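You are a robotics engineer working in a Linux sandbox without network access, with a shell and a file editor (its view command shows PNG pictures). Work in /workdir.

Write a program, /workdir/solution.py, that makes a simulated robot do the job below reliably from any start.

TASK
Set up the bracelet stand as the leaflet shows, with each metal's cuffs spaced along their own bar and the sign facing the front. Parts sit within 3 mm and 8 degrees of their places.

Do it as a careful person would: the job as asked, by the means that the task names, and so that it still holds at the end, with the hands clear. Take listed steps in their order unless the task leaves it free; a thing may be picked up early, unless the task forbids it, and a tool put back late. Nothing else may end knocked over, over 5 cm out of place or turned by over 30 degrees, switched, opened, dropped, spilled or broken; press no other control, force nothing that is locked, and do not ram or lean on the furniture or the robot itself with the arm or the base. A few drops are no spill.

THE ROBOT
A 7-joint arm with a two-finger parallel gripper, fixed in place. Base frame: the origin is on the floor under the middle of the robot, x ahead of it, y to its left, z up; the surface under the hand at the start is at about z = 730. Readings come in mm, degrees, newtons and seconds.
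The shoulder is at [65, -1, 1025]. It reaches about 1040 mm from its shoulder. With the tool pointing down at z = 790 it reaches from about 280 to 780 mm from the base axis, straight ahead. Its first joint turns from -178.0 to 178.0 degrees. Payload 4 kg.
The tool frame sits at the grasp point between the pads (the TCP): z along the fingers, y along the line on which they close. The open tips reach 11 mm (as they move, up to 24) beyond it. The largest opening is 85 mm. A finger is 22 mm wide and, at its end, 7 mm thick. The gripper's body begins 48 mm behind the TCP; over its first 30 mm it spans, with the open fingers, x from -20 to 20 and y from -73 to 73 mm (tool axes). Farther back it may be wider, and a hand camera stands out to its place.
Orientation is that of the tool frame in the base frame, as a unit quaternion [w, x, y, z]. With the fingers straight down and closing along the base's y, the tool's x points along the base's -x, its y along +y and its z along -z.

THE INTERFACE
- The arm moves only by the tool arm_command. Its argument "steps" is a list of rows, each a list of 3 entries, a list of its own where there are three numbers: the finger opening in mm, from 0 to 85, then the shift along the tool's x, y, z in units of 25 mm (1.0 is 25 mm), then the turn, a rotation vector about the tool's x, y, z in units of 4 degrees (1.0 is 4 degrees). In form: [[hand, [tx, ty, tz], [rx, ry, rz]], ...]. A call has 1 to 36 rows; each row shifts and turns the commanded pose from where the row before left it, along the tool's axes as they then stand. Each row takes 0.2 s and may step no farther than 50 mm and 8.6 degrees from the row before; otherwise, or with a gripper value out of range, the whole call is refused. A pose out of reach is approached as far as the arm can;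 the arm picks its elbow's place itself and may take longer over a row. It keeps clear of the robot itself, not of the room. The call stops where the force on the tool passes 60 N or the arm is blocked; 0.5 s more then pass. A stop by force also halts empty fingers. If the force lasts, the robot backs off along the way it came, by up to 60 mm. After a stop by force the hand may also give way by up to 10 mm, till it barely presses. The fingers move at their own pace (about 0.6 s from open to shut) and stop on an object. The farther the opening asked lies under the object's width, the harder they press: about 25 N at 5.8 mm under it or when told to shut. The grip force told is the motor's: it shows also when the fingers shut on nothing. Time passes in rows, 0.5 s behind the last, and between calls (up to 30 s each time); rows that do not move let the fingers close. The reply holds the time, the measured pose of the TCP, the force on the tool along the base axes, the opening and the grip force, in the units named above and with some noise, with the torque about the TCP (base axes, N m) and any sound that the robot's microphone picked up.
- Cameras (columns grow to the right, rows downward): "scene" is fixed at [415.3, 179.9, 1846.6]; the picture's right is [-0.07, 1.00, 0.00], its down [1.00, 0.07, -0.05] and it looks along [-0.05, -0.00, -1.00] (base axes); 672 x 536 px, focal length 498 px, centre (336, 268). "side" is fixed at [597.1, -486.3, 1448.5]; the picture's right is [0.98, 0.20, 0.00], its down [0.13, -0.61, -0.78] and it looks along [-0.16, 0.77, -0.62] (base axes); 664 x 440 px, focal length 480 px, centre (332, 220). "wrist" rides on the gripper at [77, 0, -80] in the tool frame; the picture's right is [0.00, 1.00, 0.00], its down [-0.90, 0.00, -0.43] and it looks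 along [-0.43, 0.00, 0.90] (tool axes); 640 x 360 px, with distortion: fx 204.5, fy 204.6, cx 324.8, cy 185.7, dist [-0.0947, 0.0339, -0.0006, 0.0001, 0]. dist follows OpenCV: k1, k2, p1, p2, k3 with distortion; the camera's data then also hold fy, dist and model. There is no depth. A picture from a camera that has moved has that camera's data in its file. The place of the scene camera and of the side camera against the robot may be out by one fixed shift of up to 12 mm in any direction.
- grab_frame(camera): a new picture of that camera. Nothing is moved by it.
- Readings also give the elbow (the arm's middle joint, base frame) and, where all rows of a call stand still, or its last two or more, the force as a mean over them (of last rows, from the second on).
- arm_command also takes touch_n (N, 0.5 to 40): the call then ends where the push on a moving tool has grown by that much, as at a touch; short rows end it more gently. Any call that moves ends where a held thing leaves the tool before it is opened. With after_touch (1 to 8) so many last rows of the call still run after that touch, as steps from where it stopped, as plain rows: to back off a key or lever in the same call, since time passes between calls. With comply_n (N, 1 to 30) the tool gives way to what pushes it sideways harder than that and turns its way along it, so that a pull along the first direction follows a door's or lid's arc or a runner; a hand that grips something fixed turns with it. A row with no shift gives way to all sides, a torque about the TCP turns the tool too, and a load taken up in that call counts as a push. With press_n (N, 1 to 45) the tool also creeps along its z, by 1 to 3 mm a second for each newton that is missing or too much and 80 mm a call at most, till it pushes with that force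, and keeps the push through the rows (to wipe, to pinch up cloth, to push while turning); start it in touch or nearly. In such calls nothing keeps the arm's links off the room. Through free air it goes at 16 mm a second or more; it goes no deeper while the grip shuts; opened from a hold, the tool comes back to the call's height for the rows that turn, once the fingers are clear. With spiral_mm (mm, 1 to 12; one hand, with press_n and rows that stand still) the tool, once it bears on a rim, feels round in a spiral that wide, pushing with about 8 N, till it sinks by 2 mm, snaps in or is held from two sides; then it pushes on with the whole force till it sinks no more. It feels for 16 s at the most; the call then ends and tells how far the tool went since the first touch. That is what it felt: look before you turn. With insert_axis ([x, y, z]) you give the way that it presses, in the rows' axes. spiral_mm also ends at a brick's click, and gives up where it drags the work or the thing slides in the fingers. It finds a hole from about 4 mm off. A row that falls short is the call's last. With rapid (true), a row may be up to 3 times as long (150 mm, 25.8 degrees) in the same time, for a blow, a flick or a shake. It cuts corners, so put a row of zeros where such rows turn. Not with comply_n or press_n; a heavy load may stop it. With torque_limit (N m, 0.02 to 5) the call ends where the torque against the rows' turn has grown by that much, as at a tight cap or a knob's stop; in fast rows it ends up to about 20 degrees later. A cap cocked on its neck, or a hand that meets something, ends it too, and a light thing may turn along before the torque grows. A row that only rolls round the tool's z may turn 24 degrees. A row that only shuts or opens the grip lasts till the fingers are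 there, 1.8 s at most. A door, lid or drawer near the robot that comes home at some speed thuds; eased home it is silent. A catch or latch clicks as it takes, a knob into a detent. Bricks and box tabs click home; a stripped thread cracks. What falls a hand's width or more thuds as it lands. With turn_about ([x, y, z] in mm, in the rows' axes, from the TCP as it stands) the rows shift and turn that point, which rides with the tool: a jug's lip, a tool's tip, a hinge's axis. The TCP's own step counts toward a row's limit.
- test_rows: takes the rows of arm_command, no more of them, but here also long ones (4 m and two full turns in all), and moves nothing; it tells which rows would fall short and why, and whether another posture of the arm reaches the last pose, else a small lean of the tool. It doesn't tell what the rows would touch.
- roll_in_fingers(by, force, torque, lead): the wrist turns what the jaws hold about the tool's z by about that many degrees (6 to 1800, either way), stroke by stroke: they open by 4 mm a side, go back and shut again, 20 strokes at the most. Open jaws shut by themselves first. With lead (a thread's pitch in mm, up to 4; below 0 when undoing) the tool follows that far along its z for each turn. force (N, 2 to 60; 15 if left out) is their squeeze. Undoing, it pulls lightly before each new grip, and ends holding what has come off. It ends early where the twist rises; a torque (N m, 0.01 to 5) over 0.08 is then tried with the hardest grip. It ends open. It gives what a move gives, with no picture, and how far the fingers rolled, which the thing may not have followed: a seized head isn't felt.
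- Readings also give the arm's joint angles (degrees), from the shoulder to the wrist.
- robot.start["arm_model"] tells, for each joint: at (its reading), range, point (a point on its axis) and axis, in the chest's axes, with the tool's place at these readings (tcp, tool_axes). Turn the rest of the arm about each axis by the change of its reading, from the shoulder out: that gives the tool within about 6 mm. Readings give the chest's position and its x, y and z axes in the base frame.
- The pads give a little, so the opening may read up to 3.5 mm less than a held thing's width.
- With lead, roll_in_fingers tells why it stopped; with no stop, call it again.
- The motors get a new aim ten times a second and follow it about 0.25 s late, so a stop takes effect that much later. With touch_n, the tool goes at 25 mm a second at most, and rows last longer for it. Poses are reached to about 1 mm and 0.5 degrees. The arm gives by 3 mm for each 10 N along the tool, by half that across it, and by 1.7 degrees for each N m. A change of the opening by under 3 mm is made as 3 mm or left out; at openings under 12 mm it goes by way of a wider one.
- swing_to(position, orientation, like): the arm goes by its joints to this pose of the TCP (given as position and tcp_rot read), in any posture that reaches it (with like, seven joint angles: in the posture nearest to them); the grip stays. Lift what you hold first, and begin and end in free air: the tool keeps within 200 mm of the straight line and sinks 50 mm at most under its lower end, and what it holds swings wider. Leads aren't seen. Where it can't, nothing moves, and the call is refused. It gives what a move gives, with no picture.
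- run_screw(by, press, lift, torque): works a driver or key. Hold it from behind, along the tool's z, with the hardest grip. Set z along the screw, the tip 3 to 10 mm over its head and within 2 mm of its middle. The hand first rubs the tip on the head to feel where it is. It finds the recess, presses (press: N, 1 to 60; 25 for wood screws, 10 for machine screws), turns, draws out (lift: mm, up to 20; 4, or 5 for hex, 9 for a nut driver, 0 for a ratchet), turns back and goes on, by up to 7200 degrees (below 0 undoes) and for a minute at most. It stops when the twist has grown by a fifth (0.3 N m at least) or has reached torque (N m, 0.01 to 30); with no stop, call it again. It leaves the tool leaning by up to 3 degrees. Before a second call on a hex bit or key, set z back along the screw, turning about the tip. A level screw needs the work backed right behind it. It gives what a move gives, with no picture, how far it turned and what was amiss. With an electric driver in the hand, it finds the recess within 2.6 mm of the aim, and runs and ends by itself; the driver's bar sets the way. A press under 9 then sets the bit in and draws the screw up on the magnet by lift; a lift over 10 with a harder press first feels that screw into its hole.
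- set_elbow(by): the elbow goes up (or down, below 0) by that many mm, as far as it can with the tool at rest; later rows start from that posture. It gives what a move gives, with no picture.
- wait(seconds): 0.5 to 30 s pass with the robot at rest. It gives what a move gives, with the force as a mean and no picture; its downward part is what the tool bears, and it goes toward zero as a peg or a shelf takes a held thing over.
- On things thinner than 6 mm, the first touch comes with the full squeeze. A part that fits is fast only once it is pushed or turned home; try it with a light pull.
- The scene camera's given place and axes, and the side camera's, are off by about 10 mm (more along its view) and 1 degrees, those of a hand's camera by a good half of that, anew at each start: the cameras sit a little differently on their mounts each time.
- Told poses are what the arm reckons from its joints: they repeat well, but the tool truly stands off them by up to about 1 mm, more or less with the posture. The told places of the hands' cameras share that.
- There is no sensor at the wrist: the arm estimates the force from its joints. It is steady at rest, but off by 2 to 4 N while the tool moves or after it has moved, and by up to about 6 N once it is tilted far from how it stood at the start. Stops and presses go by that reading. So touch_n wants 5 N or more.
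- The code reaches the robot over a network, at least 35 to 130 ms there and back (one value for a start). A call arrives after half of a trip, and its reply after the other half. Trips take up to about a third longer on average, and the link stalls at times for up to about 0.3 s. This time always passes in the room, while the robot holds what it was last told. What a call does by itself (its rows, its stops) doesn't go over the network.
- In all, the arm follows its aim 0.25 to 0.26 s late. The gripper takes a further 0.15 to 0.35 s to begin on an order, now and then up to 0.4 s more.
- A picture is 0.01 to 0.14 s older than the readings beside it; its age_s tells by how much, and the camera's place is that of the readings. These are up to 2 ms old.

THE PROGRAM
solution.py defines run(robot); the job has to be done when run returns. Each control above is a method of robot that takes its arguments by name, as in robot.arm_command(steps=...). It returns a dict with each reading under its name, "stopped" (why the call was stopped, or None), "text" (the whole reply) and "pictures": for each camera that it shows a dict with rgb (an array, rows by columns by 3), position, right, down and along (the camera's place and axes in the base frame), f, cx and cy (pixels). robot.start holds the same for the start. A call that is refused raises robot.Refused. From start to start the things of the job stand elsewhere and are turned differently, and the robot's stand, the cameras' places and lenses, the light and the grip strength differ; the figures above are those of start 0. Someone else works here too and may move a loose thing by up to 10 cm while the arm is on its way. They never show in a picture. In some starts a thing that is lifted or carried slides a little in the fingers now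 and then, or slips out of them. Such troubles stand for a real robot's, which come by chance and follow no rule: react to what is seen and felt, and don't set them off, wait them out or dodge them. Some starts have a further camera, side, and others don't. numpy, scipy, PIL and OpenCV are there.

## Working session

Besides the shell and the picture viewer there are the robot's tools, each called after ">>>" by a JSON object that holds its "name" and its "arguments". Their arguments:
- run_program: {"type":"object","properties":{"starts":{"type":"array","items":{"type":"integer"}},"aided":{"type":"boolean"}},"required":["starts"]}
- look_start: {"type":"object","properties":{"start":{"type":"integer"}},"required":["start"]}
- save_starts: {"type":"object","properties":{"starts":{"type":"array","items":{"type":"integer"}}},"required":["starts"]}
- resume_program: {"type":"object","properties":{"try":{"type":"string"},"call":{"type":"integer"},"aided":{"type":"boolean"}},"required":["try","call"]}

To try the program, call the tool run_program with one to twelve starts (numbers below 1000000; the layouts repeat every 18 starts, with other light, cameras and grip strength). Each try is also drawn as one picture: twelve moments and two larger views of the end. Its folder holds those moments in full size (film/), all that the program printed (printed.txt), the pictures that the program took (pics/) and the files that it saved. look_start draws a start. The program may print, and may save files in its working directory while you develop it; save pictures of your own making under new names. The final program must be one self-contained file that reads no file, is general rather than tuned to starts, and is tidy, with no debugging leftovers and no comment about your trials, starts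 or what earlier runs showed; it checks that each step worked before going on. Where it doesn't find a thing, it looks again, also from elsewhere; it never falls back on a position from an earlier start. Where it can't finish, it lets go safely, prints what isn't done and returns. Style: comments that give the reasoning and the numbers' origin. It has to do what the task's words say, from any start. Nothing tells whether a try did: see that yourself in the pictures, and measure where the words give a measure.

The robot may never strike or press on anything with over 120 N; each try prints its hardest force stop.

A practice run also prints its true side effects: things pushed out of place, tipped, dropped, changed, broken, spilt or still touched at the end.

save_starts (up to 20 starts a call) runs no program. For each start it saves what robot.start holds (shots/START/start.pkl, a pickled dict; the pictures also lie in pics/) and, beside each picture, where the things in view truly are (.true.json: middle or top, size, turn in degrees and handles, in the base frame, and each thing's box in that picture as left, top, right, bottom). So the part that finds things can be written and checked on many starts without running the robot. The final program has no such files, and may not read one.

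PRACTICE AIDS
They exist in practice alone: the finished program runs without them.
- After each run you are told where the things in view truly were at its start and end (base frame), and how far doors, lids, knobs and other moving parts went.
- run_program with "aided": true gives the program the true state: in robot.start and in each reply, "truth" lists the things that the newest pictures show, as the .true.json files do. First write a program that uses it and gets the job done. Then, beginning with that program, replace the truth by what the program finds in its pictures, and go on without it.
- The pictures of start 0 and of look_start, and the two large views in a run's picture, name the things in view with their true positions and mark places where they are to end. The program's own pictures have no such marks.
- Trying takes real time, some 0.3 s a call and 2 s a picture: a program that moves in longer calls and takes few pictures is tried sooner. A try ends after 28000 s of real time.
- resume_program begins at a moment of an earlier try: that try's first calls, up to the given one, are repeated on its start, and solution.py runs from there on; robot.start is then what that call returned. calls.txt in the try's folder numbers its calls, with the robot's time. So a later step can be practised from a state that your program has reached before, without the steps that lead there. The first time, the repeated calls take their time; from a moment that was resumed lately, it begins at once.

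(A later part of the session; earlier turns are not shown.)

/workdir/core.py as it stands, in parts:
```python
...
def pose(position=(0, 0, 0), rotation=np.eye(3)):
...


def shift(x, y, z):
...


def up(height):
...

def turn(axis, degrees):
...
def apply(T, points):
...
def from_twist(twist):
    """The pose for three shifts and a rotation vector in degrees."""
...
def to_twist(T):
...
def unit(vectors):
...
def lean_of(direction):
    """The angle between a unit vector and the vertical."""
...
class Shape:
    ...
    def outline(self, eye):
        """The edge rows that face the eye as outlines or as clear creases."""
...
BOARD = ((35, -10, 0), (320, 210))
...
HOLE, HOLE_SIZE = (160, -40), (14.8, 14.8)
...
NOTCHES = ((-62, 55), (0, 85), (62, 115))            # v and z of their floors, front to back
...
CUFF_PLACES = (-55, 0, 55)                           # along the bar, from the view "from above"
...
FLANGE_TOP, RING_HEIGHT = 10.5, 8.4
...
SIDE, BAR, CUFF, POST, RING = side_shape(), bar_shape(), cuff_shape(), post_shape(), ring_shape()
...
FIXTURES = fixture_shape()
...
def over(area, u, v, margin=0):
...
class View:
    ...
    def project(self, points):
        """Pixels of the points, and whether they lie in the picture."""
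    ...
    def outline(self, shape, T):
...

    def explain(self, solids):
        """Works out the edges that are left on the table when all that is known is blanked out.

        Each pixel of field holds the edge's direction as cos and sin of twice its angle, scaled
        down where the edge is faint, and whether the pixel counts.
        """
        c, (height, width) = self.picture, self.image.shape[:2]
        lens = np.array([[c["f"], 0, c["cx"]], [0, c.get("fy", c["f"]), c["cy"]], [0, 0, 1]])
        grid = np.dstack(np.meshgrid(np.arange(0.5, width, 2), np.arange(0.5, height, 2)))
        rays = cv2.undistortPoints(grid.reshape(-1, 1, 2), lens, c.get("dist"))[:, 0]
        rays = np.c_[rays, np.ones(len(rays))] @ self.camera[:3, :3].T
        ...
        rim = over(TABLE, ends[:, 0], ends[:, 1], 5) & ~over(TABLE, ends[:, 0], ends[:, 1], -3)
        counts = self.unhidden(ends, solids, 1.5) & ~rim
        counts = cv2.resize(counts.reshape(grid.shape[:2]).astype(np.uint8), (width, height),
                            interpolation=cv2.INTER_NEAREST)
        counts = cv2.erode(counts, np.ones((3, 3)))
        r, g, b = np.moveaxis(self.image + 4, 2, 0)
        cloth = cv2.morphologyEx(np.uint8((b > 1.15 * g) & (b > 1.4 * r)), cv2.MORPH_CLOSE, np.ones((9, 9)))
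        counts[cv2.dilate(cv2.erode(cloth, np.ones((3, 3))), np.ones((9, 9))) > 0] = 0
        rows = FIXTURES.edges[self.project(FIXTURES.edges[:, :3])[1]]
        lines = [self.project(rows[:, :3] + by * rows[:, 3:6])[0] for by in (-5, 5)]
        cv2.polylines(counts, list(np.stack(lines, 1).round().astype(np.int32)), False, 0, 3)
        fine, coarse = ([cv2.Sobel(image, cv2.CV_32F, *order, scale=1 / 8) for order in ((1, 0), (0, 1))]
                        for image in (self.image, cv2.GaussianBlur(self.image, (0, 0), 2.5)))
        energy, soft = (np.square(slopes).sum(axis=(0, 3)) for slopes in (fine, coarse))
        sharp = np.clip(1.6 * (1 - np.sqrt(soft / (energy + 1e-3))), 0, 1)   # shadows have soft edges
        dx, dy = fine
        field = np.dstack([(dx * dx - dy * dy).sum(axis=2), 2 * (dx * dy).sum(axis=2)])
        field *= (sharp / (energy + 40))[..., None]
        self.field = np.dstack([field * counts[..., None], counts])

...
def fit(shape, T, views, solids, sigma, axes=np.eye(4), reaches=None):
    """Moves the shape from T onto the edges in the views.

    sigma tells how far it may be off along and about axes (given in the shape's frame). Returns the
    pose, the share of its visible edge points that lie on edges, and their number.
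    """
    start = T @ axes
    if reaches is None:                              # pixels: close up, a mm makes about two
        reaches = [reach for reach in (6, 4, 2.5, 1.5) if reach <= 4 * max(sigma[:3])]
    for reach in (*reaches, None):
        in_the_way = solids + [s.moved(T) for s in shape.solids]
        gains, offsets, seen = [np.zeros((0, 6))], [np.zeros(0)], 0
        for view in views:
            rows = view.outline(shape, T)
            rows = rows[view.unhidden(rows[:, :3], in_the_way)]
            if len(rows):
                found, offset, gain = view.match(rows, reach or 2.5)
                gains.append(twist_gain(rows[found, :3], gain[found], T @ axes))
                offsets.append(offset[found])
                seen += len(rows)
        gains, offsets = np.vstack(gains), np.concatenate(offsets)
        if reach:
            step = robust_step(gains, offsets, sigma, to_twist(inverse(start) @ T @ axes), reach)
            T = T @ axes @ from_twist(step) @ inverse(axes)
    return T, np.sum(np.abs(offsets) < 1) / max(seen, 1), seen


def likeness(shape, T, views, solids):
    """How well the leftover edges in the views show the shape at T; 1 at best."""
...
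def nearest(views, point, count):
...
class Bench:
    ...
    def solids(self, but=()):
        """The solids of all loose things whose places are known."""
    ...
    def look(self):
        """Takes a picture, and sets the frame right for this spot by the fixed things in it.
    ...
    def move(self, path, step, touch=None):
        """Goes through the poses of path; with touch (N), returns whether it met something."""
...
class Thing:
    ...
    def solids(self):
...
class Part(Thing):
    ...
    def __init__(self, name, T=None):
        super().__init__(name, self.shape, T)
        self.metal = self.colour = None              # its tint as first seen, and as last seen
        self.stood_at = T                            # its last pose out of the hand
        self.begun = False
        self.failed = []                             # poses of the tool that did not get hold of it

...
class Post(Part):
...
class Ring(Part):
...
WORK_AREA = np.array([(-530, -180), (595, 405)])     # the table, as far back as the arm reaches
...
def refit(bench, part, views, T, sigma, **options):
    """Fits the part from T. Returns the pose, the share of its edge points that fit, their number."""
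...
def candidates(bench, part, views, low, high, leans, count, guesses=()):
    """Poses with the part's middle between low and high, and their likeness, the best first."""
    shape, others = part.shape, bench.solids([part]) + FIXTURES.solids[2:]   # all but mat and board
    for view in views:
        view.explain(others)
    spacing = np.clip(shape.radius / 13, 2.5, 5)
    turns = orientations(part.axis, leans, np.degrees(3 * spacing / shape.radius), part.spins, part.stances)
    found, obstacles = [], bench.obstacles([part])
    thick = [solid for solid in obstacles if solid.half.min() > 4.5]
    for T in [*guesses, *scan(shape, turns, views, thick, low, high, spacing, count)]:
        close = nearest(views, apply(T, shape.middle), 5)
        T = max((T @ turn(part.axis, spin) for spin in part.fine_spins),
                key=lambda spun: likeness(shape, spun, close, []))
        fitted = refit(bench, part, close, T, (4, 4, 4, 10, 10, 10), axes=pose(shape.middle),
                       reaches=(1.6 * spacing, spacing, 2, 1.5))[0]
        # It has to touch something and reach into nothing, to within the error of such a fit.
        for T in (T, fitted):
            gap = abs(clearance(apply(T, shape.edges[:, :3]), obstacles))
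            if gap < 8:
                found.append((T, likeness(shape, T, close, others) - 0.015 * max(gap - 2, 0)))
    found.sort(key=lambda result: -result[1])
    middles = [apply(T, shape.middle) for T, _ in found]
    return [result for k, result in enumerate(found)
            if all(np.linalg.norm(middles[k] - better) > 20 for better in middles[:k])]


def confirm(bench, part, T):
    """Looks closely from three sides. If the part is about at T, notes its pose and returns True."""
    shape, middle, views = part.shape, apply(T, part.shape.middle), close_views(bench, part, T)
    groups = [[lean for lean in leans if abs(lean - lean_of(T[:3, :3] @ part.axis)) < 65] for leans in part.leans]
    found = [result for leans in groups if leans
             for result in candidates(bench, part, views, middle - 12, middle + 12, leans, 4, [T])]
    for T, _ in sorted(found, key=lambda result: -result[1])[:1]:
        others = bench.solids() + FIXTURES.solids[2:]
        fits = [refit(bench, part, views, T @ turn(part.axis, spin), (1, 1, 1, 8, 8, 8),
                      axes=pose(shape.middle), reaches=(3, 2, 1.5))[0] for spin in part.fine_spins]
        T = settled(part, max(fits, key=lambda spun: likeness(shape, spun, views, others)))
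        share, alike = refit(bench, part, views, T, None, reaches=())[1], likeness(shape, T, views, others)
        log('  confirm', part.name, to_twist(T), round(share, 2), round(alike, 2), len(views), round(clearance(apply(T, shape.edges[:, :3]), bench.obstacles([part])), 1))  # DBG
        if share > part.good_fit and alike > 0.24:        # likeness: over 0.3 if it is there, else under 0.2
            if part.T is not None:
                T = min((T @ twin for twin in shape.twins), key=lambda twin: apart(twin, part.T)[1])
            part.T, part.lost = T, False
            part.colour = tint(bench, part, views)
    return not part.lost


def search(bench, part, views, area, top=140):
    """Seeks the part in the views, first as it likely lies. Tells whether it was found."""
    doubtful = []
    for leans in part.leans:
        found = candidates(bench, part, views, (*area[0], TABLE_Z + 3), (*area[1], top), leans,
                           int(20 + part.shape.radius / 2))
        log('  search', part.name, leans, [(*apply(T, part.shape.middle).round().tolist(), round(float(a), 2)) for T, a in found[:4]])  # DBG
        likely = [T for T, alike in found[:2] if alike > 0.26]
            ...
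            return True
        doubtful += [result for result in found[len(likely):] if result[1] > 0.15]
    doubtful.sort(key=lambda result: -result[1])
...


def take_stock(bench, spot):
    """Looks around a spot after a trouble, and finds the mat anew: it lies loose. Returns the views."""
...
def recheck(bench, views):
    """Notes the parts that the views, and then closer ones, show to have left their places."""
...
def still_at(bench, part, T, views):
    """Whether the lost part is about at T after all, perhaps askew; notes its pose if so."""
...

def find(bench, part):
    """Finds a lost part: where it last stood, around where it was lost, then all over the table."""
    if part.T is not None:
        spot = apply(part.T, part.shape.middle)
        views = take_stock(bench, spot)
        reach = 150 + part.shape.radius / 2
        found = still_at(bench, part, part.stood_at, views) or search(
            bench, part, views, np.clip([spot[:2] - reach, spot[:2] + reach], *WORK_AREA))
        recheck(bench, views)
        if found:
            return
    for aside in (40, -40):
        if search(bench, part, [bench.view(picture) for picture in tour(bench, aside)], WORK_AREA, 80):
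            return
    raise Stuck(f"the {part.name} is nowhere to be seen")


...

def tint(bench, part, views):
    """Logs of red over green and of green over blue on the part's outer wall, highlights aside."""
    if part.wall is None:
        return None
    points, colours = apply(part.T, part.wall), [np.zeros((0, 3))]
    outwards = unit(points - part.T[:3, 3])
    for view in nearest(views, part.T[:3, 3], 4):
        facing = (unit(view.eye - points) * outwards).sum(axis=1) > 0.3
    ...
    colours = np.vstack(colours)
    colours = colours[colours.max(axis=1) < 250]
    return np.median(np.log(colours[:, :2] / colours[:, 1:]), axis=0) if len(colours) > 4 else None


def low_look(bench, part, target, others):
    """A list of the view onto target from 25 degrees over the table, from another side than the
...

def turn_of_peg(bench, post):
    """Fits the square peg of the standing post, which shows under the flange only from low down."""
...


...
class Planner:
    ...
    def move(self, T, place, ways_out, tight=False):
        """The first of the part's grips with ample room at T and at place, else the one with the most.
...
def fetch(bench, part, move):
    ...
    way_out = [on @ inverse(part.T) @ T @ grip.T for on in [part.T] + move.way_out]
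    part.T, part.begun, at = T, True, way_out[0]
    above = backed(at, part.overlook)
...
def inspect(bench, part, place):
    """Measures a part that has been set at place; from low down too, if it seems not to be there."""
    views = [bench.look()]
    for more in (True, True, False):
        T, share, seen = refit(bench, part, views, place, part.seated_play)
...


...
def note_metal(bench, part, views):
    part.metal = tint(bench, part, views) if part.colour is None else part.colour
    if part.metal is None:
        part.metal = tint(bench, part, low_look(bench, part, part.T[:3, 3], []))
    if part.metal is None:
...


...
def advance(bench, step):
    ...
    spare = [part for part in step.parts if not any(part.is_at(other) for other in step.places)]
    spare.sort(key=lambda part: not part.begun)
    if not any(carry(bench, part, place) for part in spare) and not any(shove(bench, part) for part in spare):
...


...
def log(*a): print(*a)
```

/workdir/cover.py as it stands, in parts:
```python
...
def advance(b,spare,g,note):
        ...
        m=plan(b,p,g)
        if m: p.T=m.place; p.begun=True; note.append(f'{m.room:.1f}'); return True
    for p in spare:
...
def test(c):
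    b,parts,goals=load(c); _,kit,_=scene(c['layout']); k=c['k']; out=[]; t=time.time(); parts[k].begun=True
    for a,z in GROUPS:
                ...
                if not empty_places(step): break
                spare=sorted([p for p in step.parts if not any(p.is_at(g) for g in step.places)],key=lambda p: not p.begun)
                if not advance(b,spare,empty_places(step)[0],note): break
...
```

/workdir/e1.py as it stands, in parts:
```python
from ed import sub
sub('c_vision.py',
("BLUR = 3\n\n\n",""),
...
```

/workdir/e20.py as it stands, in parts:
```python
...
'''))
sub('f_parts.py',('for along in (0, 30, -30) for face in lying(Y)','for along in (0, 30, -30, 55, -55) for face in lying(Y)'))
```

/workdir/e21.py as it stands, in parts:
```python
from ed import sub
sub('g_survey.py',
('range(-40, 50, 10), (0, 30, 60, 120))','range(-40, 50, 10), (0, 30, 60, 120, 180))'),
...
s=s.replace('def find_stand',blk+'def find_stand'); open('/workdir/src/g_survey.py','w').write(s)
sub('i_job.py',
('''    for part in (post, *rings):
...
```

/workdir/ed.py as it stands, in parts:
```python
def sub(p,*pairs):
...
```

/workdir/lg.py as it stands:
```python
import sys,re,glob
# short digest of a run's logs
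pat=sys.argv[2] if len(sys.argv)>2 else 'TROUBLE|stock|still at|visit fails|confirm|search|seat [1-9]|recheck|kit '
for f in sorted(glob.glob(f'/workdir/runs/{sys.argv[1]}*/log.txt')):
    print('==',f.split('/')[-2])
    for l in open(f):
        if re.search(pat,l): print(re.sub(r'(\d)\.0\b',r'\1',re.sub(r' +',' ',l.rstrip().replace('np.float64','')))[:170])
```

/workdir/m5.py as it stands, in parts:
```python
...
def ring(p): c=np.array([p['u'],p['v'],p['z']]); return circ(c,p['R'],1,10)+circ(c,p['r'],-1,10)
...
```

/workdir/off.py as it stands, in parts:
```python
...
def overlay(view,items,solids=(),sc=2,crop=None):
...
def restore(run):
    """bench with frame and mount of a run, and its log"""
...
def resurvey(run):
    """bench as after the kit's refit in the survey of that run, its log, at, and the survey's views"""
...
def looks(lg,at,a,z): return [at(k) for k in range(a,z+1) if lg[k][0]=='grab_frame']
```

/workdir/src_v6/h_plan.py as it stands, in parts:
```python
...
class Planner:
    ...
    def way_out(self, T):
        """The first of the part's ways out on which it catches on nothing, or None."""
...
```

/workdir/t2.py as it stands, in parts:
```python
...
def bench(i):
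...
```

```bash
cd /workdir; python3 lg.py 021_start3 'DROP|TROUBLE|stock|still at|confirm|search|seat [1-9]|recheck' | tail -n 16; python3 lg.py 021_start11 'DROP|TROUBLE|stock|still at|confirm|search|seat [1-9]|recheck|plan post' | tail -n 26;  python3 lg.py 021_start13 'DROP|TROUBLE|stock|still at|confirm|search|seat [1-9]|recheck' | tail -n 9
```

```text
[230] TROUBLE the aluminium cuff slipped out of the fingers [ 69.36 45.2 192.2 ] 424.8
[240] stock 0.86 [-0.1 0.44 0.29 0.03 0.02 -0.03]
[240] still at aluminium cuff [(292, 120, 22, 0.04), (291, 148, 12, 0.04)]
[240] search aluminium cuff (0, 90, 76) [(84, 60, 105, 0.13), (13, -64, 96, 0.1), (83, 23, 132, 0.05), (125, 87, 78, 0.03)]
[240] search aluminium cuff (15, 30, 45, 60) [(84, 60, 100, 0.09), (-29, -60, 19, 0.09), (8, -62, 33, 0.07), (15, -63, 98, 0.06)]
[263] search aluminium cuff (0, 90, 76) [(55, -104, 56, 0.15), (18, 46, 30, 0.11), (-333, -159, -3, 0.1), (57, 56, 80, 0.09)]
[263] search aluminium cuff (15, 30, 45, 60) [(-26, 262, 5, 0.35), (-1, 263, 6, 0.35), (-144, 265, -1, 0.33), (12, 40, 18, 0.1)]
[271] confirm aluminium cuff [-24.88 261.33 6.39 -47.96 -86.48 45.57] 0.35 0.13 3 0.9
[280] confirm aluminium cuff [ 12.65 266.84 -0.8 70.89 26.69 97.73] 0.3 0.13 3 -2.7
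[290] confirm aluminium cuff [-133.02 278.27 1.68 84.36 96.13 57.7 ] 0.26 0.14 3 -3
[300] confirm aluminium cuff [ 54.07 -104.41 52.91 -11.77 -47.81 143.64] 0.23 0 3 3.2
[321] search aluminium cuff (0, 90, 76) [(-163, 289, 18, 0.19), (-210, 321, 2, 0.18), (-145, 298, 63, 0.17), (-178, 311, 34, 0.17)]
[321] search aluminium cuff (15, 30, 45, 60) [(-123, 292, 13, 0.18), (25, 31, 65, 0.17), (175, 77, 13, 0.11), (564, -143, -0, 0.11)]
[334] confirm aluminium cuff [-162.11 293.42 16.04 33.06 -142.9 -47.38] 0.36 0.19 3 -3
[346] confirm aluminium cuff [-114.59 301.26 24.52 -25.38 -108.92 -37.04] 0.32 0.29 3 -2.9
[359] confirm aluminium cuff [-205.94 330.95 1.94 130.7 -19.8 50.93] 0.19 0.08 3 3.3
[524] still at brass ring [(122, 195, -17, 0), (140, 213, -9, -0.01)]
[524] search brass ring (0,) []
[524] search brass ring (35, 60, 90) [(71, 48, 81, 0.17), (81, 18, 98, 0.16), (114, 86, 68, 0.1)]
[535] confirm brass ring [ 63.91 38.48 83.57 -80.36 57.58 83.76] 0.18 0.03 3 -0.5
[545] confirm brass ring [ 70.89 16.26 103.61 -42.7 43. 81.81] 0.32 0.02 3 -0.2
[568] search brass ring (0,) [(579, 158, -28, 0.1), (439, 401, -26, 0.09), (580, 36, -28, 0.09), (188, 88, -19, 0.08)]
[568] search brass ring (35, 60, 90) [(421, 389, -19, 0.25), (-132, -98, -11, 0.15), (408, 358, 1, 0.12), (204, 82, -9, 0.06)]
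[575] confirm brass ring [416.11 391.73 -22.33 -23.79 27.06 71.08] 0.31 0.24 3 -4.9
[597] search brass ring (0,) [(354, 362, 5, 0.13), (-168, 269, 6, 0.13), (-14, -94, 71, 0.12), (382, 382, -24, 0.08)]
[597] search brass ring (35, 60, 90) [(-160, 257, -13, 0.25), (-136, 258, -17, 0.21), (430, 389, -23, 0.2), (-100, 256, -12, 0.17)]
[609] confirm brass ring [-153.8 262. -17.86 -51.34 54.12 78. ] 0.39 0.26 3 -2.6
[623] stock 0.8 [-0.41 0.97 -0.32 -0.06 -0.04 -0.13]
[623] still at brass ring [(-259, 271, -15, 0.03), (-217, 289, -15, 0.02)]
[623] search brass ring (0,) [(-179, 276, -22, 0.12)]
[623] search brass ring (35, 60, 90) [(-187, 348, -12, 0.16), (-98, 100, -15, 0.14), (-190, 272, -12, 0.1), (-199, 326, -4, 0.04)]
[634] confirm brass ring [-186.28 349.26 -10.77 124.31 7.98 -122.58] 0.37 0.17 3 -3.4
[657] search brass ring (0,) [(432, 397, -22, 0.17), (188, 88, -19, 0.08), (579, 39, -27, 0.08)]
[657] search brass ring (35, 60, 90) [(414, 387, -16, 0.24), (313, 129, -19, 0.16), (-132, -95, -12, 0.16), (408, 359, -0, 0.12)]
[666] confirm brass ring [406.1 390.68 -21.04 -31.36 21.38 72.99] 0.35 0.27 3 -3.8
[673] confirm brass ring [435.15 388.82 -22.51 -28.36 27.11 71.5 ] 0.33 0.19 3 -5.4
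[685] confirm brass ring [304.35 142.23 -7.33 50.14 48.55 -80.45] 0.22 0.04 3 -1
[704] search brass ring (0,) [(353, 357, 6, 0.15), (302, 248, -24, 0.08), (352, 392, -22, 0.08), (185, 88, -19, 0.06)]
[704] search brass ring (35, 60, 90) [(1, -74, 80, 0.23), (579, 292, -14, 0.23), (425, 388, -22, 0.13), (200, 2, -16, 0.12)]
[712] confirm brass ring [ 3.76 -61.07 80.56 4.09 0.12 0.22] 0.26 0.03 3 1.7
[721] confirm brass ring [571.11 290.71 -16.45 23.19 87.79 -22.93] 0.31 0.08 3 -0.2
[732] confirm brass ring [341.86 370.86 2.1 -30.6 26.9 135.21] 0.25 0.14 3 -1.3
[525] stock 0.78 [ 0.55 0.19 -0.41 -0.09 -0.02 -0.11]
[525] still at brass cuff [(-199, 65, -3, 0.1)]
[525] search brass cuff (0, 90, 76) [(-196, 52, -12, 0.53), (-43, -37, 88, 0.14), (-221, 53, 13, 0.14), (-74, 22, 109, 0.1)]
[536] confirm brass cuff [-200.53 52.96 -14.62 117.42 -15.76 117.28] 0.75 0.46 3 -4
[547] DROP brass cuff z 135 [335.02 130.46 152.99]
[550] TROUBLE the brass cuff slipped out of the fingers [334.9 104.31 169.41] 1155.5
[561] stock 0.86 [-0.82 0.08 0.55 0.06 0.07 0.07]
[561] still at brass cuff [(334, 131, 20, 0.48), (350, 129, -4, 0.13)]
[574] confirm brass cuff [334.42 130.38 17.6 -20.42 0.12 -3.73] 0.86 0.46 3 0.3
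```

```bash
cd /workdir && ls runs/021_start3 runs/021_start3/film | head -40; cat pic.py
```

```text
runs/021_start3:
calls.txt
film
film.png
log.pkl
log.txt
pics
printed.txt
solution.py

runs/021_start3/film:
00_0s.png
01_26s.png
02_57s.png
03_110s.png
04_146s.png
05_184s.png
06_240s.png
07_306s.png
08_379s.png
09_498s.png
10_633s.png
11_788s.png
import sys,pickle,cv2,numpy as np
from mont import mont
ims=[]
for a in sys.argv[2:]:
    run,ks=a.split(':'); l=pickle.load(open(f'runs/{run}/log.pkl','rb'))
    for k in map(int,ks.split(',')):
        while l[k][0]!='grab_frame': k+=1
        im=cv2.imdecode(list(l[k][2]['pictures'].values())[0]['rgb'],1)[...,::-1].copy()
        cv2.putText(im,f'{run[-7:]} {k}',(4,16),0,0.5,(0,255,255),1); ims.append(im)
n=int(sys.argv[1])
while len(ims)%n: ims.append(ims[0]*0)
cv2.imwrite('v/pic.png',np.vstack([np.hstack(ims[k:k+n]) for k in range(0,len(ims),n)]))
```

```bash
cd /workdir && grep -E "DROP" runs/021_start{3,11,13}/log.txt; grep -A3 "DROP" runs/021_start11/log.txt | tail -4 | cut -c1-150; python3 pic.py 2 021_start3:231,234,236,238 021_start11:513,516,518,521
```

```text
runs/021_start3/log.txt:[106] DROP bar z 86 [-167.9    59.62   81.7 ]
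runs/021_start3/log.txt:[227] DROP aluminium cuff s 341 [ 68.68  72.09 177.78]
runs/021_start11/log.txt:[205] DROP aluminium cuff z 102 [276.47 129.29 114.63]
runs/021_start11/log.txt:[269] DROP brass cuff z 81 [286.38  29.55  99.07]
runs/021_start11/log.txt:[392] DROP copper cuff z 65 [383.05 129.77  83.98]
runs/021_start11/log.txt:[451] DROP post z 106 [-196.81  216.89   93.58]
runs/021_start11/log.txt:[510] DROP brass ring s 311 [159.51 -38.23  83.93]
runs/021_start13/log.txt:[153] DROP aluminium cuff s 295 [221.07  20.49 171.75]
runs/021_start13/log.txt:[394] DROP aluminium cuff z 60 [288.08 131.43  78.22]
runs/021_start13/log.txt:[465] DROP brass cuff s 321 [133.5   44.01 185.52]
runs/021_start13/log.txt:[547] DROP brass cuff z 135 [335.02 130.46 152.99]
[510] DROP brass ring s 311 [159.51 -38.23  83.93]
[513] TROUBLE the brass ring slipped out of the fingers [165.12 -34.53 110.97] 943.1
[524]   stock 0.85 [ 0.36 -0.28  0.49  0.01  0.04  0.13]
[524]   still at brass ring [(122.0, 195.0, -17.0, 0.0), (140.0, 213.0, -9.0, -0.01)]
```

View /workdir/v/pic.png

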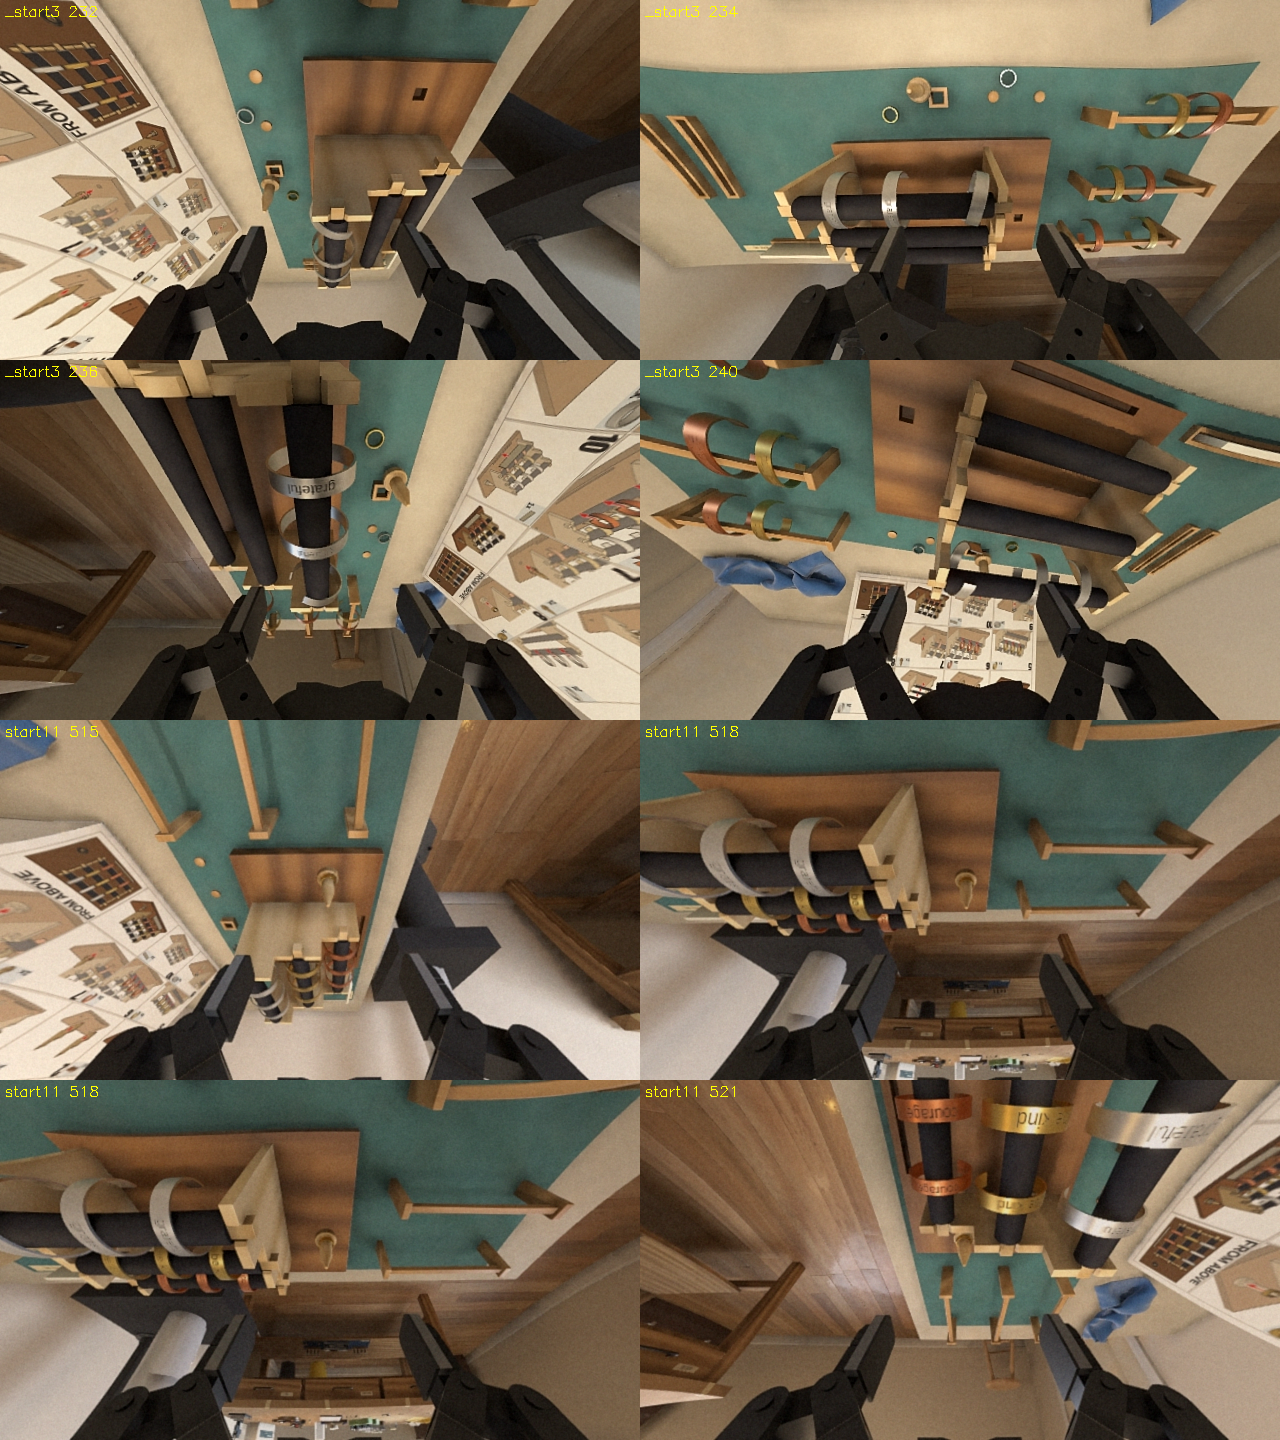

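```bash
cd /workdir && cat > t46.py <<'E'
from off import *
b,lg,at=restore('021_start11')
ims=[]
for k in range(496,546):
    if lg[k][0]=='grab_frame':
        v=at(k); c=np.array([160,-40,18.])
        if v.project(c[None])[1][0]: im=overlay(v,[],sc=5,crop=(c,26)); cv2.putText(im,str(k),(3,15),0,.5,(0,255,255),1); ims.append(im)
ims=ims[:10]
while len(ims)%5: ims.append(ims[0]*0)
cv2.imwrite('v/pic.png',np.vstack([np.hstack(ims[k:k+5]) for k in range(0,len(ims),5)]))
E
OMP_NUM_THREADS=1 python3 t46.py; grep -h "confirm.*ring" runs/01[6-9]*/log.txt runs/02*/log.txt | sed 's/.*\] //' | awk '$3>0{printf "%s/%s/%s ", $1,$2,$4}'; echo; grep -h "inspect.*ring" runs/01[6-9]*/log.txt runs/02*/log.txt | sed 's/.*\] //' | awk '{printf "%s/%s ", $1,$2}'
```

```text
0.75/0.47/-0.0 0.69/0.53/-0.0 0.11/0.05/5.3 0.66/0.44/-0.0 0.07/0.03/2.8 0.26/0.12/4.9 0.08/0.02/-0.0 0.28/0.06/4.4 0.31/0.22/3.7 0.83/0.55/-0.0 0.2/0.03/-3.9 0.27/0.06/-0.4 0.26/0.07/-4.5 0.34/0.11/-1.8 0.29/0.09/-4.3 0.51/0.07/-5.0 0.25/0.07/-3.4 0.16/0.04/-0.8 0.1/0.03/-0.4 0.22/0.05/-1.3 0.18/0.07/-4.5 0.68/0.44/-0.0 0.5/0.36/-0.0 0.34/0.14/-2.0 0.47/0.27/-4.8 0.45/0.26/-2.0 0.26/0.08/-1.8 0.71/0.45/-0.0 0.53/0.3/-1.2 0.08/0.02/-0.0 0.13/0.02/5.8 0.65/0.35/-1.1 0.82/0.54/-0.0 0.15/0.03/-0.0 0.25/0.16/-3.0 0.57/0.39/-0.0 0.54/0.39/-4.7 0.71/0.48/-0.0 0.68/0.45/-0.0 0.62/0.4/-0.0 0.68/0.47/-0.8 0.07/0.02/-3.3 0.77/0.44/-0.3 0.69/0.43/-0.0 0.67/0.44/-0.0 0.58/0.39/-0.0 0.75/0.41/-0.0 0.87/0.56/-0.0 0.75/0.5/-0.0 0.76/0.52/-0.0 0.69/0.56/-0.0 0.69/0.42/-0.0 0.69/0.52/-0.0 0.69/0.38/-0.1 0.7/0.54/-0.0 0.7/0.49/-0.9 0.8/0.54/-0.0 0.67/0.43/0.0 0.68/0.35/-0.0 0.78/0.51/-0.0 0.69/0.57/-0.0 0.7/0.43/-0.0 0.72/0.45/-0.0 0.7/0.51/-0.0 0.54/0.41/-1.2 0.77/0.52/-0.0 0.7/0.56/-0.0 0.74/0.52/-0.0 0.63/0.41/-0.0 0.73/0.54/-0.0 0.7/0.49/-0.7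 0.18/0.03/-0.5 0.32/0.02/-0.2 0.31/0.24/-4.9 0.39/0.26/-2.6 0.37/0.17/-3.4 0.35/0.27/-3.8 0.33/0.19/-5.4 0.22/0.04/-1.0 0.26/0.03/1.7 0.31/0.08/-0.2 0.25/0.14/-1.3 0.68/0.43/-0.0 0.74/0.37/-0.0 0.8/0.52/-0.0 0.8/0.51/-0.0 0.72/0.51/-0.0 0.62/0.36/-0.0 0.7/0.41/-0.0 
0.58/53 0.58/53 0.58/53 0.57/58 0.57/58 0.57/58 0.42/50 0.42/50 0.42/50 0.55/44 0.5/110 0.57/164 0.65/46 0.73/99 0.74/153 0.93/41 0.8/96 0.73/150 0.43/37 0.57/98 0.55/152 0.65/54 0.7/109 0.68/163 0.5/52 0.78/51 0.48/52 0.58/45 0.31/51 0.5/107 0.5/52 0.43/54 0.95/44 
```

View /workdir/v/pic.png

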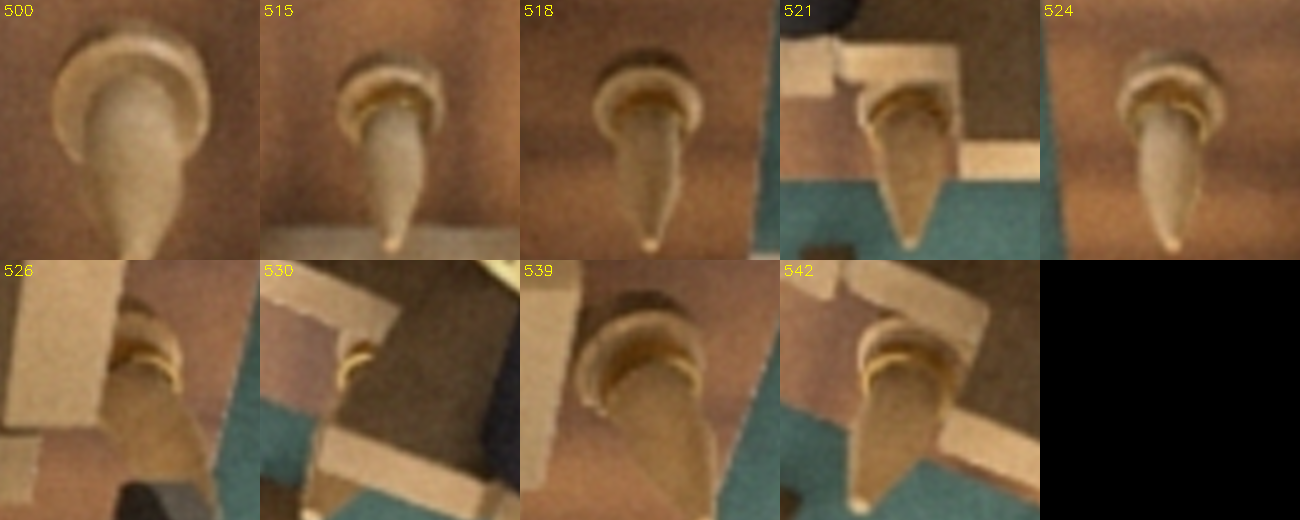

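```bash
cd /workdir && cat > t47.py <<'E'
from off import *
import re
def built(b):
    goals=[shift(100,0,0),shift(-100,0,0)]+[shift(0,v,z+6) for v,z in NOTCHES]+[shift(u,v,z+6-15.2) for v,z in NOTCHES[::-1] for u in CUFF_PLACES]
    for p,g in zip(b.things,goals): p.T=g
    return goals
if __name__=='__main__':
  for f in sorted(glob.glob('runs/01[6-9]*/log.txt')+glob.glob('runs/021*/log.txt')):
    L=open(f).read(); run=f.split('/')[1]
    ks=[[int(k) for k in re.findall(r'\[(\d+)\] +inspect '+n,L)] for n in ('post','brass ring','silver ring')]
    if not all(ks): continue
    b,lg,at=restore(run); built(b); post=Post('p',shift(*HOLE,0)); b.things.append(post)
    P=[shift(*HOLE,FLANGE_TOP+(k+.5)*RING_HEIGHT) for k in (0,1)]; r1,r2=Ring('a'),Ring('b'); b.things+=[r1,r2]; out=[]
    def sh(r,T,k):
        v=at(k); T2,s,n=refit(b,r,[v],T,r.seated_play); v.explain([]); r.T=T2; t=tint(b,r,[v]); r.T=None
        return f'{s:.2f}/{likeness(RING,T2,[v],b.solids()):.2f}/{n}'
    out+=['no',sh(r1,P[0],ks[0][-1]),'yes',sh(r1,P[0],ks[1][-1])]; r1.T=P[0]; r1.lost=False
    out+=['| no',sh(r2,P[1],ks[1][-1]),'yes',sh(r2,P[1],ks[2][-1])]
    print(run,*out)
E
OMP_NUM_THREADS=1 python3 t47.py
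```

```text
016_start35 no 0.33/0.02/52 yes 0.62/0.08/50 | no 0.52/0.04/52 yes 0.55/0.14/53Traceback (most recent call last):
  File "/workdir/t47.py", line 12, in <module>
    b,lg,at=restore(run); built(b); post=Post('p',shift(*HOLE,0)); b.things.append(post)
            ~~~~~~~^^^^^
  File "/workdir/off.py", line 29, in restore
    log_=load_log(f'/workdir/runs/{run}/log.pkl')
  File "<string>", line 25, in load_log
FileNotFoundError: [Errno 2] No such file or directory: '/workdir/runs/017_start45/log.pkl'
```

```bash
cd /workdir && sed -i 's/    if not all(ks): continue/    if not all(ks) or not os.path.exists(f[:-3]+"pkl"): continue/; s/runs\/01\[6-9\]/runs\/01[3-9]/' t47.py && OMP_NUM_THREADS=1 python3 t47.py; df -h /workdir | tail -1; ls runs/*/log.pkl | wc -l; ls -la runs/021*/log.pkl
```

```text
015_start32 no 0.42/0.10/52 yes 0.74/0.10/43 | no 0.61/0.15/46 yes 0.58/0.18/55
016_start35 no 0.33/0.02/52 yes 0.62/0.08/50 | no 0.52/0.04/52 yes 0.55/0.14/53
019_start0 no 0.33/0.06/52 yes 0.46/0.15/52 | no 0.50/0.08/52 yes 0.52/0.17/44
019_start11 no 0.29/0.03/52 yes 0.54/0.11/54 | no 0.26/0.02/54 yes 0.56/0.20/55
021_start8 no 0.36/0.06/56 yes 0.45/0.13/55 | no 0.39/0.08/56 yes 0.98/0.19/45
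/dev/vda        252G  3.5G   78G   5% /
59
-rw-r--r-- 1 agent agent 83094555 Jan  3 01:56 runs/021_start11/log.pkl
-rw-r--r-- 1 agent agent 56103369 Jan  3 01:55 runs/021_start13/log.pkl
-rw-r--r-- 1 agent agent 40771949 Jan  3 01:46 runs/021_start3/log.pkl
-rw-r--r-- 1 agent agent 78717524 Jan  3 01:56 runs/021_start8/log.pkl
```

```bash
cd /workdir && cat > t48.py <<'E'
from t47 import *
ims=[]
for f in sorted(glob.glob('runs/01[3-9]*/log.txt')+glob.glob('runs/02*/log.txt')):
    L=open(f).read(); run=f.split('/')[1]
    if not os.path.exists(f[:-3]+'pkl') or 'inspect brass ring' not in L: continue
    ks=[[int(k) for k in re.findall(r'\[(\d+)\] +inspect '+n,L)] for n in ('post','brass ring','silver ring')]
    b,lg,at=restore(run); built(b); post=Post('p',shift(*HOLE,0)); b.things.append(post)
    r1,r2=Ring('a'),Ring('b'); b.things+=[r1,r2]; out=[]
    def sh(r,j,vs):
        T=post.T@up(FLANGE_TOP+(j+.5)*RING_HEIGHT)
        T2,s,n=refit(b,r,vs,T,(.3,.3,.5,1,1,.01)); [v.explain([]) for v in vs]
        return f'{s:.2f}/{likeness(RING,T2,vs,b.solids()):.2f}/{n}'
    m=re.search(r'\[(\d+)\] +peg (\d)',L); pt=re.search(r'\] post (?:room \S+ )?at \[(.*?)\]',L)
    if m and int(m[2])>1:
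        k=int(m[1]); vs=[at(j) for j in range(k-25,k+1) if lg[j][0]=='grab_frame'][-2:]
        post.T=from_twist(np.array(pt[1].split(),float)); out+=['bare',sh(r1,0,vs)]; post.T=shift(*HOLE,0)
    if len(ks[1])>1:
        vs=[at(k) for k in ks[1][1:]]; out+=['| yes1',sh(r1,0,vs)]; r1.T=shift(*HOLE,14.7); r1.lost=False; out+=['no2',sh(r2,1,vs)]
        ims+=[overlay(v,[],sc=4,crop=((160,-40,20),32)) for v in vs[:1]]
    r1.T=shift(*HOLE,14.7); r1.lost=False
    if len(ks[2])>1:
        vs=[at(k) for k in ks[2][1:]]; out+=['| yes2',sh(r2,1,vs)]; ims+=[overlay(v,[],sc=4,crop=((160,-40,20),32)) for v in vs[:1]]
    print(run,*out)
ims=ims[:10]
while len(ims)%5: ims.append(ims[0]*0)
cv2.imwrite('v/pic.png',np.vstack([np.hstack(ims[k:k+5]) for k in range(0,len(ims),5)]))
E
OMP_NUM_THREADS=1 python3 t48.py
```

```text
015_start32 bare 0.26/-0.01/102
016_start35 bare 0.23/-0.02/108 | yes1 0.62/0.12/100 no2 0.54/0.06/104 | yes2 0.60/0.20/106
019_start0
019_start11 bare 0.27/-0.01/102 | yes1 0.43/0.09/54 no2 0.28/-0.02/54
021_start8 bare 0.41/0.03/108
```

View /workdir/v/pic.png

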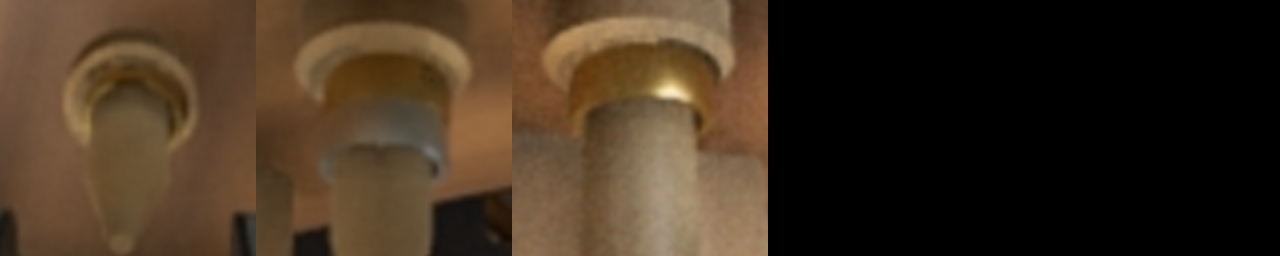

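```bash
cd /workdir && cat > e22.py <<'E'
from ed import sub
sub('c_vision.py',
('''    def explain(self, solids):
        """Works out the edges that are left on the table when all that is known is blanked out.
''','''    def explain(self, solids, plain=()):
        """Works out the edges that are left on the table when all that is known is blanked out:
        the solids as a whole, and of plain things, which others may lie on, only the outlines.
'''),
('''        rows = FIXTURES.edges[self.project(FIXTURES.edges[:, :3])[1]]
        lines = [self.project(rows[:, :3] + by * rows[:, 3:6])[0] for by in (-5, 5)]
        cv2.polylines(counts, list(np.stack(lines, 1).round().astype(np.int32)), False, 0, 3)
''','''        for rows, half in [(FIXTURES.edges, 5)] + [(self.outline(t.shape, t.T), 2.5) for t in plain]:
            rows = rows[self.project(rows[:, :3])[1]]
            lines = [self.project(rows[:, :3] + by * rows[:, 3:6])[0] for by in (-half, half)]
            cv2.polylines(counts, list(np.stack(lines, 1).round().astype(np.int32)), False, 0, 3)
'''))
sub('g_survey.py',
('''    for view in views:
        view.explain(others)
''','''    plain = [thing for thing in bench.things
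             if thing.shape in (SIDE, BAR) and thing.shape is not shape and not thing.lost]
    for view in views:
        view.explain(bench.solids([part, *plain]) + FIXTURES.solids[2:], plain)
'''),
('''        # It has to touch something and reach into nothing, to within the error of such a fit.
''','''        # It should touch something and reach into nothing; in a slot it is up to 9 mm inside the board.
'''),
('if gap < 8:','if gap < 9.5:'),
('''        if share > part.good_fit and alike > 0.24:        # likeness: over 0.3 if it is there, else under 0.2
''','''        # Share and likeness add up to 0.85 and more where it is, to 0.75 at most on clutter.
        if share > part.good_fit and alike > max(0.2, 0.8 - share):
'''),
('part.colour = tint(bench, part, views)','part.colour = tint(bench, part, T, views)'),
('''def tint(bench, part, views):
    """Logs of red over green and of green over blue on the part's outer wall, highlights aside."""''',
'''def tint(bench, part, T, views):
    """Logs of red over green and of green over blue where the part's outer wall is, if it is at T."""'''),
('''    points, colours = apply(part.T, part.wall), [np.zeros((0, 3))]
    outwards = unit(points - part.T[:3, 3])
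    for view in nearest(views, part.T[:3, 3], 4):''','''    points, colours = apply(T, part.wall), [np.zeros((0, 3))]
    outwards = unit(points - T[:3, 3])
    for view in nearest(views, T[:3, 3], 4):'''),
('colours = colours[colours.max(axis=1) < 250]','colours = colours[colours.max(axis=1) < 250]     # highlights have no colour'),
('''def turn_of_peg(''','''def is_on_post(bench, ring, place):
    """A ring's edges lie too near the post's to tell. From low down its colour does: brass is
    yellower than the bare shaft higher up, and silver less so."""
    if np.linalg.norm(place[:2, 3] - HOLE) > 1:
        return False
    views = []
    for _ in range(2):
        views += low_look(bench, ring, place[:3, 3], views) or [bench.look()]
        metal, wood = (tint(bench, ring, T, views) for T in (place, shift(*HOLE, 34)))
        log('  on post', metal, wood, len(views))  # DBG
        if metal is not None and wood is not None and abs(metal[1] - wood[1]) > 0.15:
            ring.T, ring.stood_at, ring.lost = place, place, False
            return True
    return False


def turn_of_peg('''),
(('def find(bench, part):','    for aside in (40, -40):'),'''def find(bench, part):
    """Finds a lost part: where it last stood or was to go, around where it was lost, then anywhere."""
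    if part.T is not None:
        spot, reach = apply(part.T, part.shape.middle), 150 + part.shape.radius / 2
        below = [T for T in part.aims[-1:] if np.linalg.norm((T - part.T)[:2, 3]) < 60]
        if isinstance(part, Ring) and any(is_on_post(bench, part, T) for T in below):
            return
        views = take_stock(bench, spot)
        found = (any(still_at(bench, part, T, views) for T in [part.stood_at, *below])
                 or search(bench, part, views, np.clip([spot[:2] - reach, spot[:2] + reach], *WORK_AREA)))
        recheck(bench, views)
        if found:
            return
'''),
('if result[1] > 0.15]','if result[1] > 0.1]'),
)
sub('f_parts.py',("        self.begun = False\n","        self.aims = []                               # the places that it has been taken up for\n"))
sub('i_job.py',
('part.T, part.begun, at = T, True, way_out[0]','part.T, part.aims, at = T, part.aims + [move.place], way_out[0]'),
('not part.begun)','not part.aims)'),
('tint(bench, part, views) if','tint(bench, part, part.T, views) if'),
('tint(bench, part, low_look','tint(bench, part, part.T, low_look'),
('''    views = [bench.look()]
    for more in (True, True, False):''','''    if isinstance(part, Ring) and over(BOARD, *place[:2, 3]):
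        part.lost = not is_on_post(bench, part, place)
        return
    views = [bench.look()]
    for more in (True, True, False):'''),
)
sub('g_survey.py',('''    if np.linalg.norm(place[:2, 3] - HOLE) > 1:
        return False
''',''),('if isinstance(part, Ring) and any(is_on_post(bench, part, T) for T in below):','if isinstance(part, Ring) and any(over(BOARD, *T[:2, 3]) and is_on_post(bench, part, T) for T in below):'))
E
python3 e22.py && sed -i 's/p.begun=True/p.aims=[p.T]/; s/parts\[k\].begun=True/parts[k].aims=[goals[k]]/; s/not p.begun/not p.aims/' cover.py && python3 build.py dbg.py x_drop.py x_run.py && cat > t49.py <<'E'
from t47 import *
import core
core.log=print
for f in sorted(glob.glob('runs/01[3-9]*/log.txt')+glob.glob('runs/02*/log.txt')):
    L=open(f).read(); run=f.split('/')[1]
    if not os.path.exists(f[:-3]+'pkl') or 'inspect post' not in L: continue
    ks=[[int(k) for k in re.findall(r'\[(\d+)\] +inspect '+n,L)] for n in ('post','brass ring','silver ring')]
    b,lg,at=restore(run); built(b); post=Post('p',shift(*HOLE,0)); b.things.append(post); r=Ring('a'); out=[]
    def sh(j,k):
        v=[at(k)]; m,w=(tint(b,r,post.T@up(z),v) for z in (FLANGE_TOP+(j+.5)*RING_HEIGHT,34))
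        e=90-lean_of(unit(v[0].eye-post.T[:3,3]))
        return f'{m[1]-w[1]:.2f}@{e:.0f}' if m is not None and w is not None else 'None'
    m=re.search(r'\[(\d+)\] +peg (\d)',L); pt=re.search(r'\] post (?:room \S+ )?at \[(.*?)\]',L)
    if m and int(m[2])>1:
        k=int(m[1]); vs=[j for j in range(k-25,k+1) if lg[j][0]=='grab_frame'][-2:]
        post.T=from_twist(np.array(pt[1].split(),float)); out+=['bare',*[sh(0,j) for j in vs]]; post.T=shift(*HOLE,0)
    out+=['bare',sh(0,ks[0][-1]),'| yes1',*[sh(0,k) for k in ks[1]],'no2',*[sh(1,k) for k in ks[1]],'| yes2',*[sh(1,k) for k in ks[2]]]
    print(run,*out)
E
OMP_NUM_THREADS=1 python3 t49.py
cat > t50.py <<'E'
from t47 import *
import core
core.log=print
b,lg,at,_=resurvey('021_start3'); T0=[p.T for p in b.things]; g=built(b)
cf=b.things[5:14]; 
for c,T in zip(cf,T0[5:14]): c.T=T
cf[1].T=g[5]; cf[5].T=g[6]; p=cf[6]; p.lost=True
views=looks(lg,at,231,240)
for leans in p.leans:
    for T,a in candidates(b,p,views,(-90,-100,-24),(230,230,140),leans,35)[:3]: print(to_twist(T),round(a,2))
print('start 13')
b,lg,at,_=resurvey('021_start13'); built(b); p=b.things[10]; p.lost=True
for c in b.things[11:14]: c.T=shift(335,30,17)
views=looks(lg,at,526,536)[-3:]
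core.close_views=lambda *a: views
p.T=None; confirm(b,p,shift(-196,52,-12)@turn(Y,90))
others=b.solids([p])+FIXTURES.solids[2:]; T=p.T; print('lean',lean_of(T[:3,0]))
F=pose((*T[:2,3],-11.5))@turn(unit(np.cross(T[:3,0],Z)),(lean_of(T[:3,0])+45)%90-45)@pose(rotation=T[:3,:3])
F,s,n=refit(b,p,views,F,(.01,2,2,8,.01,.01)); print(to_twist(F),s,likeness(CUFF,F,views,others))
cv2.imwrite('v/pic.png',np.vstack([np.hstack([overlay(v,[(CUFF,X_)],sc=3,crop=(T[:3,3],62)) for v in views]) for X_ in (T,F)]))
E
OMP_NUM_THREADS=1 python3 t50.py
```

```text
015_start32 bare 0.11@22 0.09@23 bare 0.06@69 | yes1 None no2 None | yes2 0.07@68
016_start35 bare 0.15@23 0.19@23 bare 0.06@34 | yes1 0.42@65 0.42@65 0.42@65 no2 0.21@65 0.21@65 0.21@65 | yes2 -0.10@34 -0.10@34 -0.10@34
019_start0 bare 0.12@68 | yes1 0.50@66 no2 0.22@66 | yes2 None
019_start11 bare 0.08@22 0.11@23 bare 0.09@66 | yes1 0.34@66 0.53@30 no2 0.33@66 0.15@30 | yes2 0.23@66
021_start11 bare 0.13@22 0.09@22 bare 0.15@67 | yes1 no2 | yes2
021_start8 bare 0.08@23 -0.08@23 bare 0.14@68 | yes1 0.50@57 no2 0.15@57 | yes2 None
[ 71.24  61.82 106.63  23.59  87.8  150.57] 0.19
[ 13.89 178.1   13.17  25.27 -25.01 -24.67] 0.14
[-43.57 126.83  10.63  40.18  14.53  90.37] 0.12
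[  70.96   62.24  111.94  -69.6    23.05 -163.28] 0.13
[ 24.2  154.76  12.81 -18.74 -66.34 -72.92] 0.11
[-49.77 124.4    2.4  127.9   54.56 107.51] 0.09
start 13Traceback (most recent call last):
  File "/workdir/t50.py", line 17, in <module>
    others=b.solids([p])+FIXTURES.solids[2:]; T=p.T; print('lean',lean_of(T[:3,0]))
                                                                          ~^^^^^^
TypeError: 'NoneType' object is not subscriptable
```

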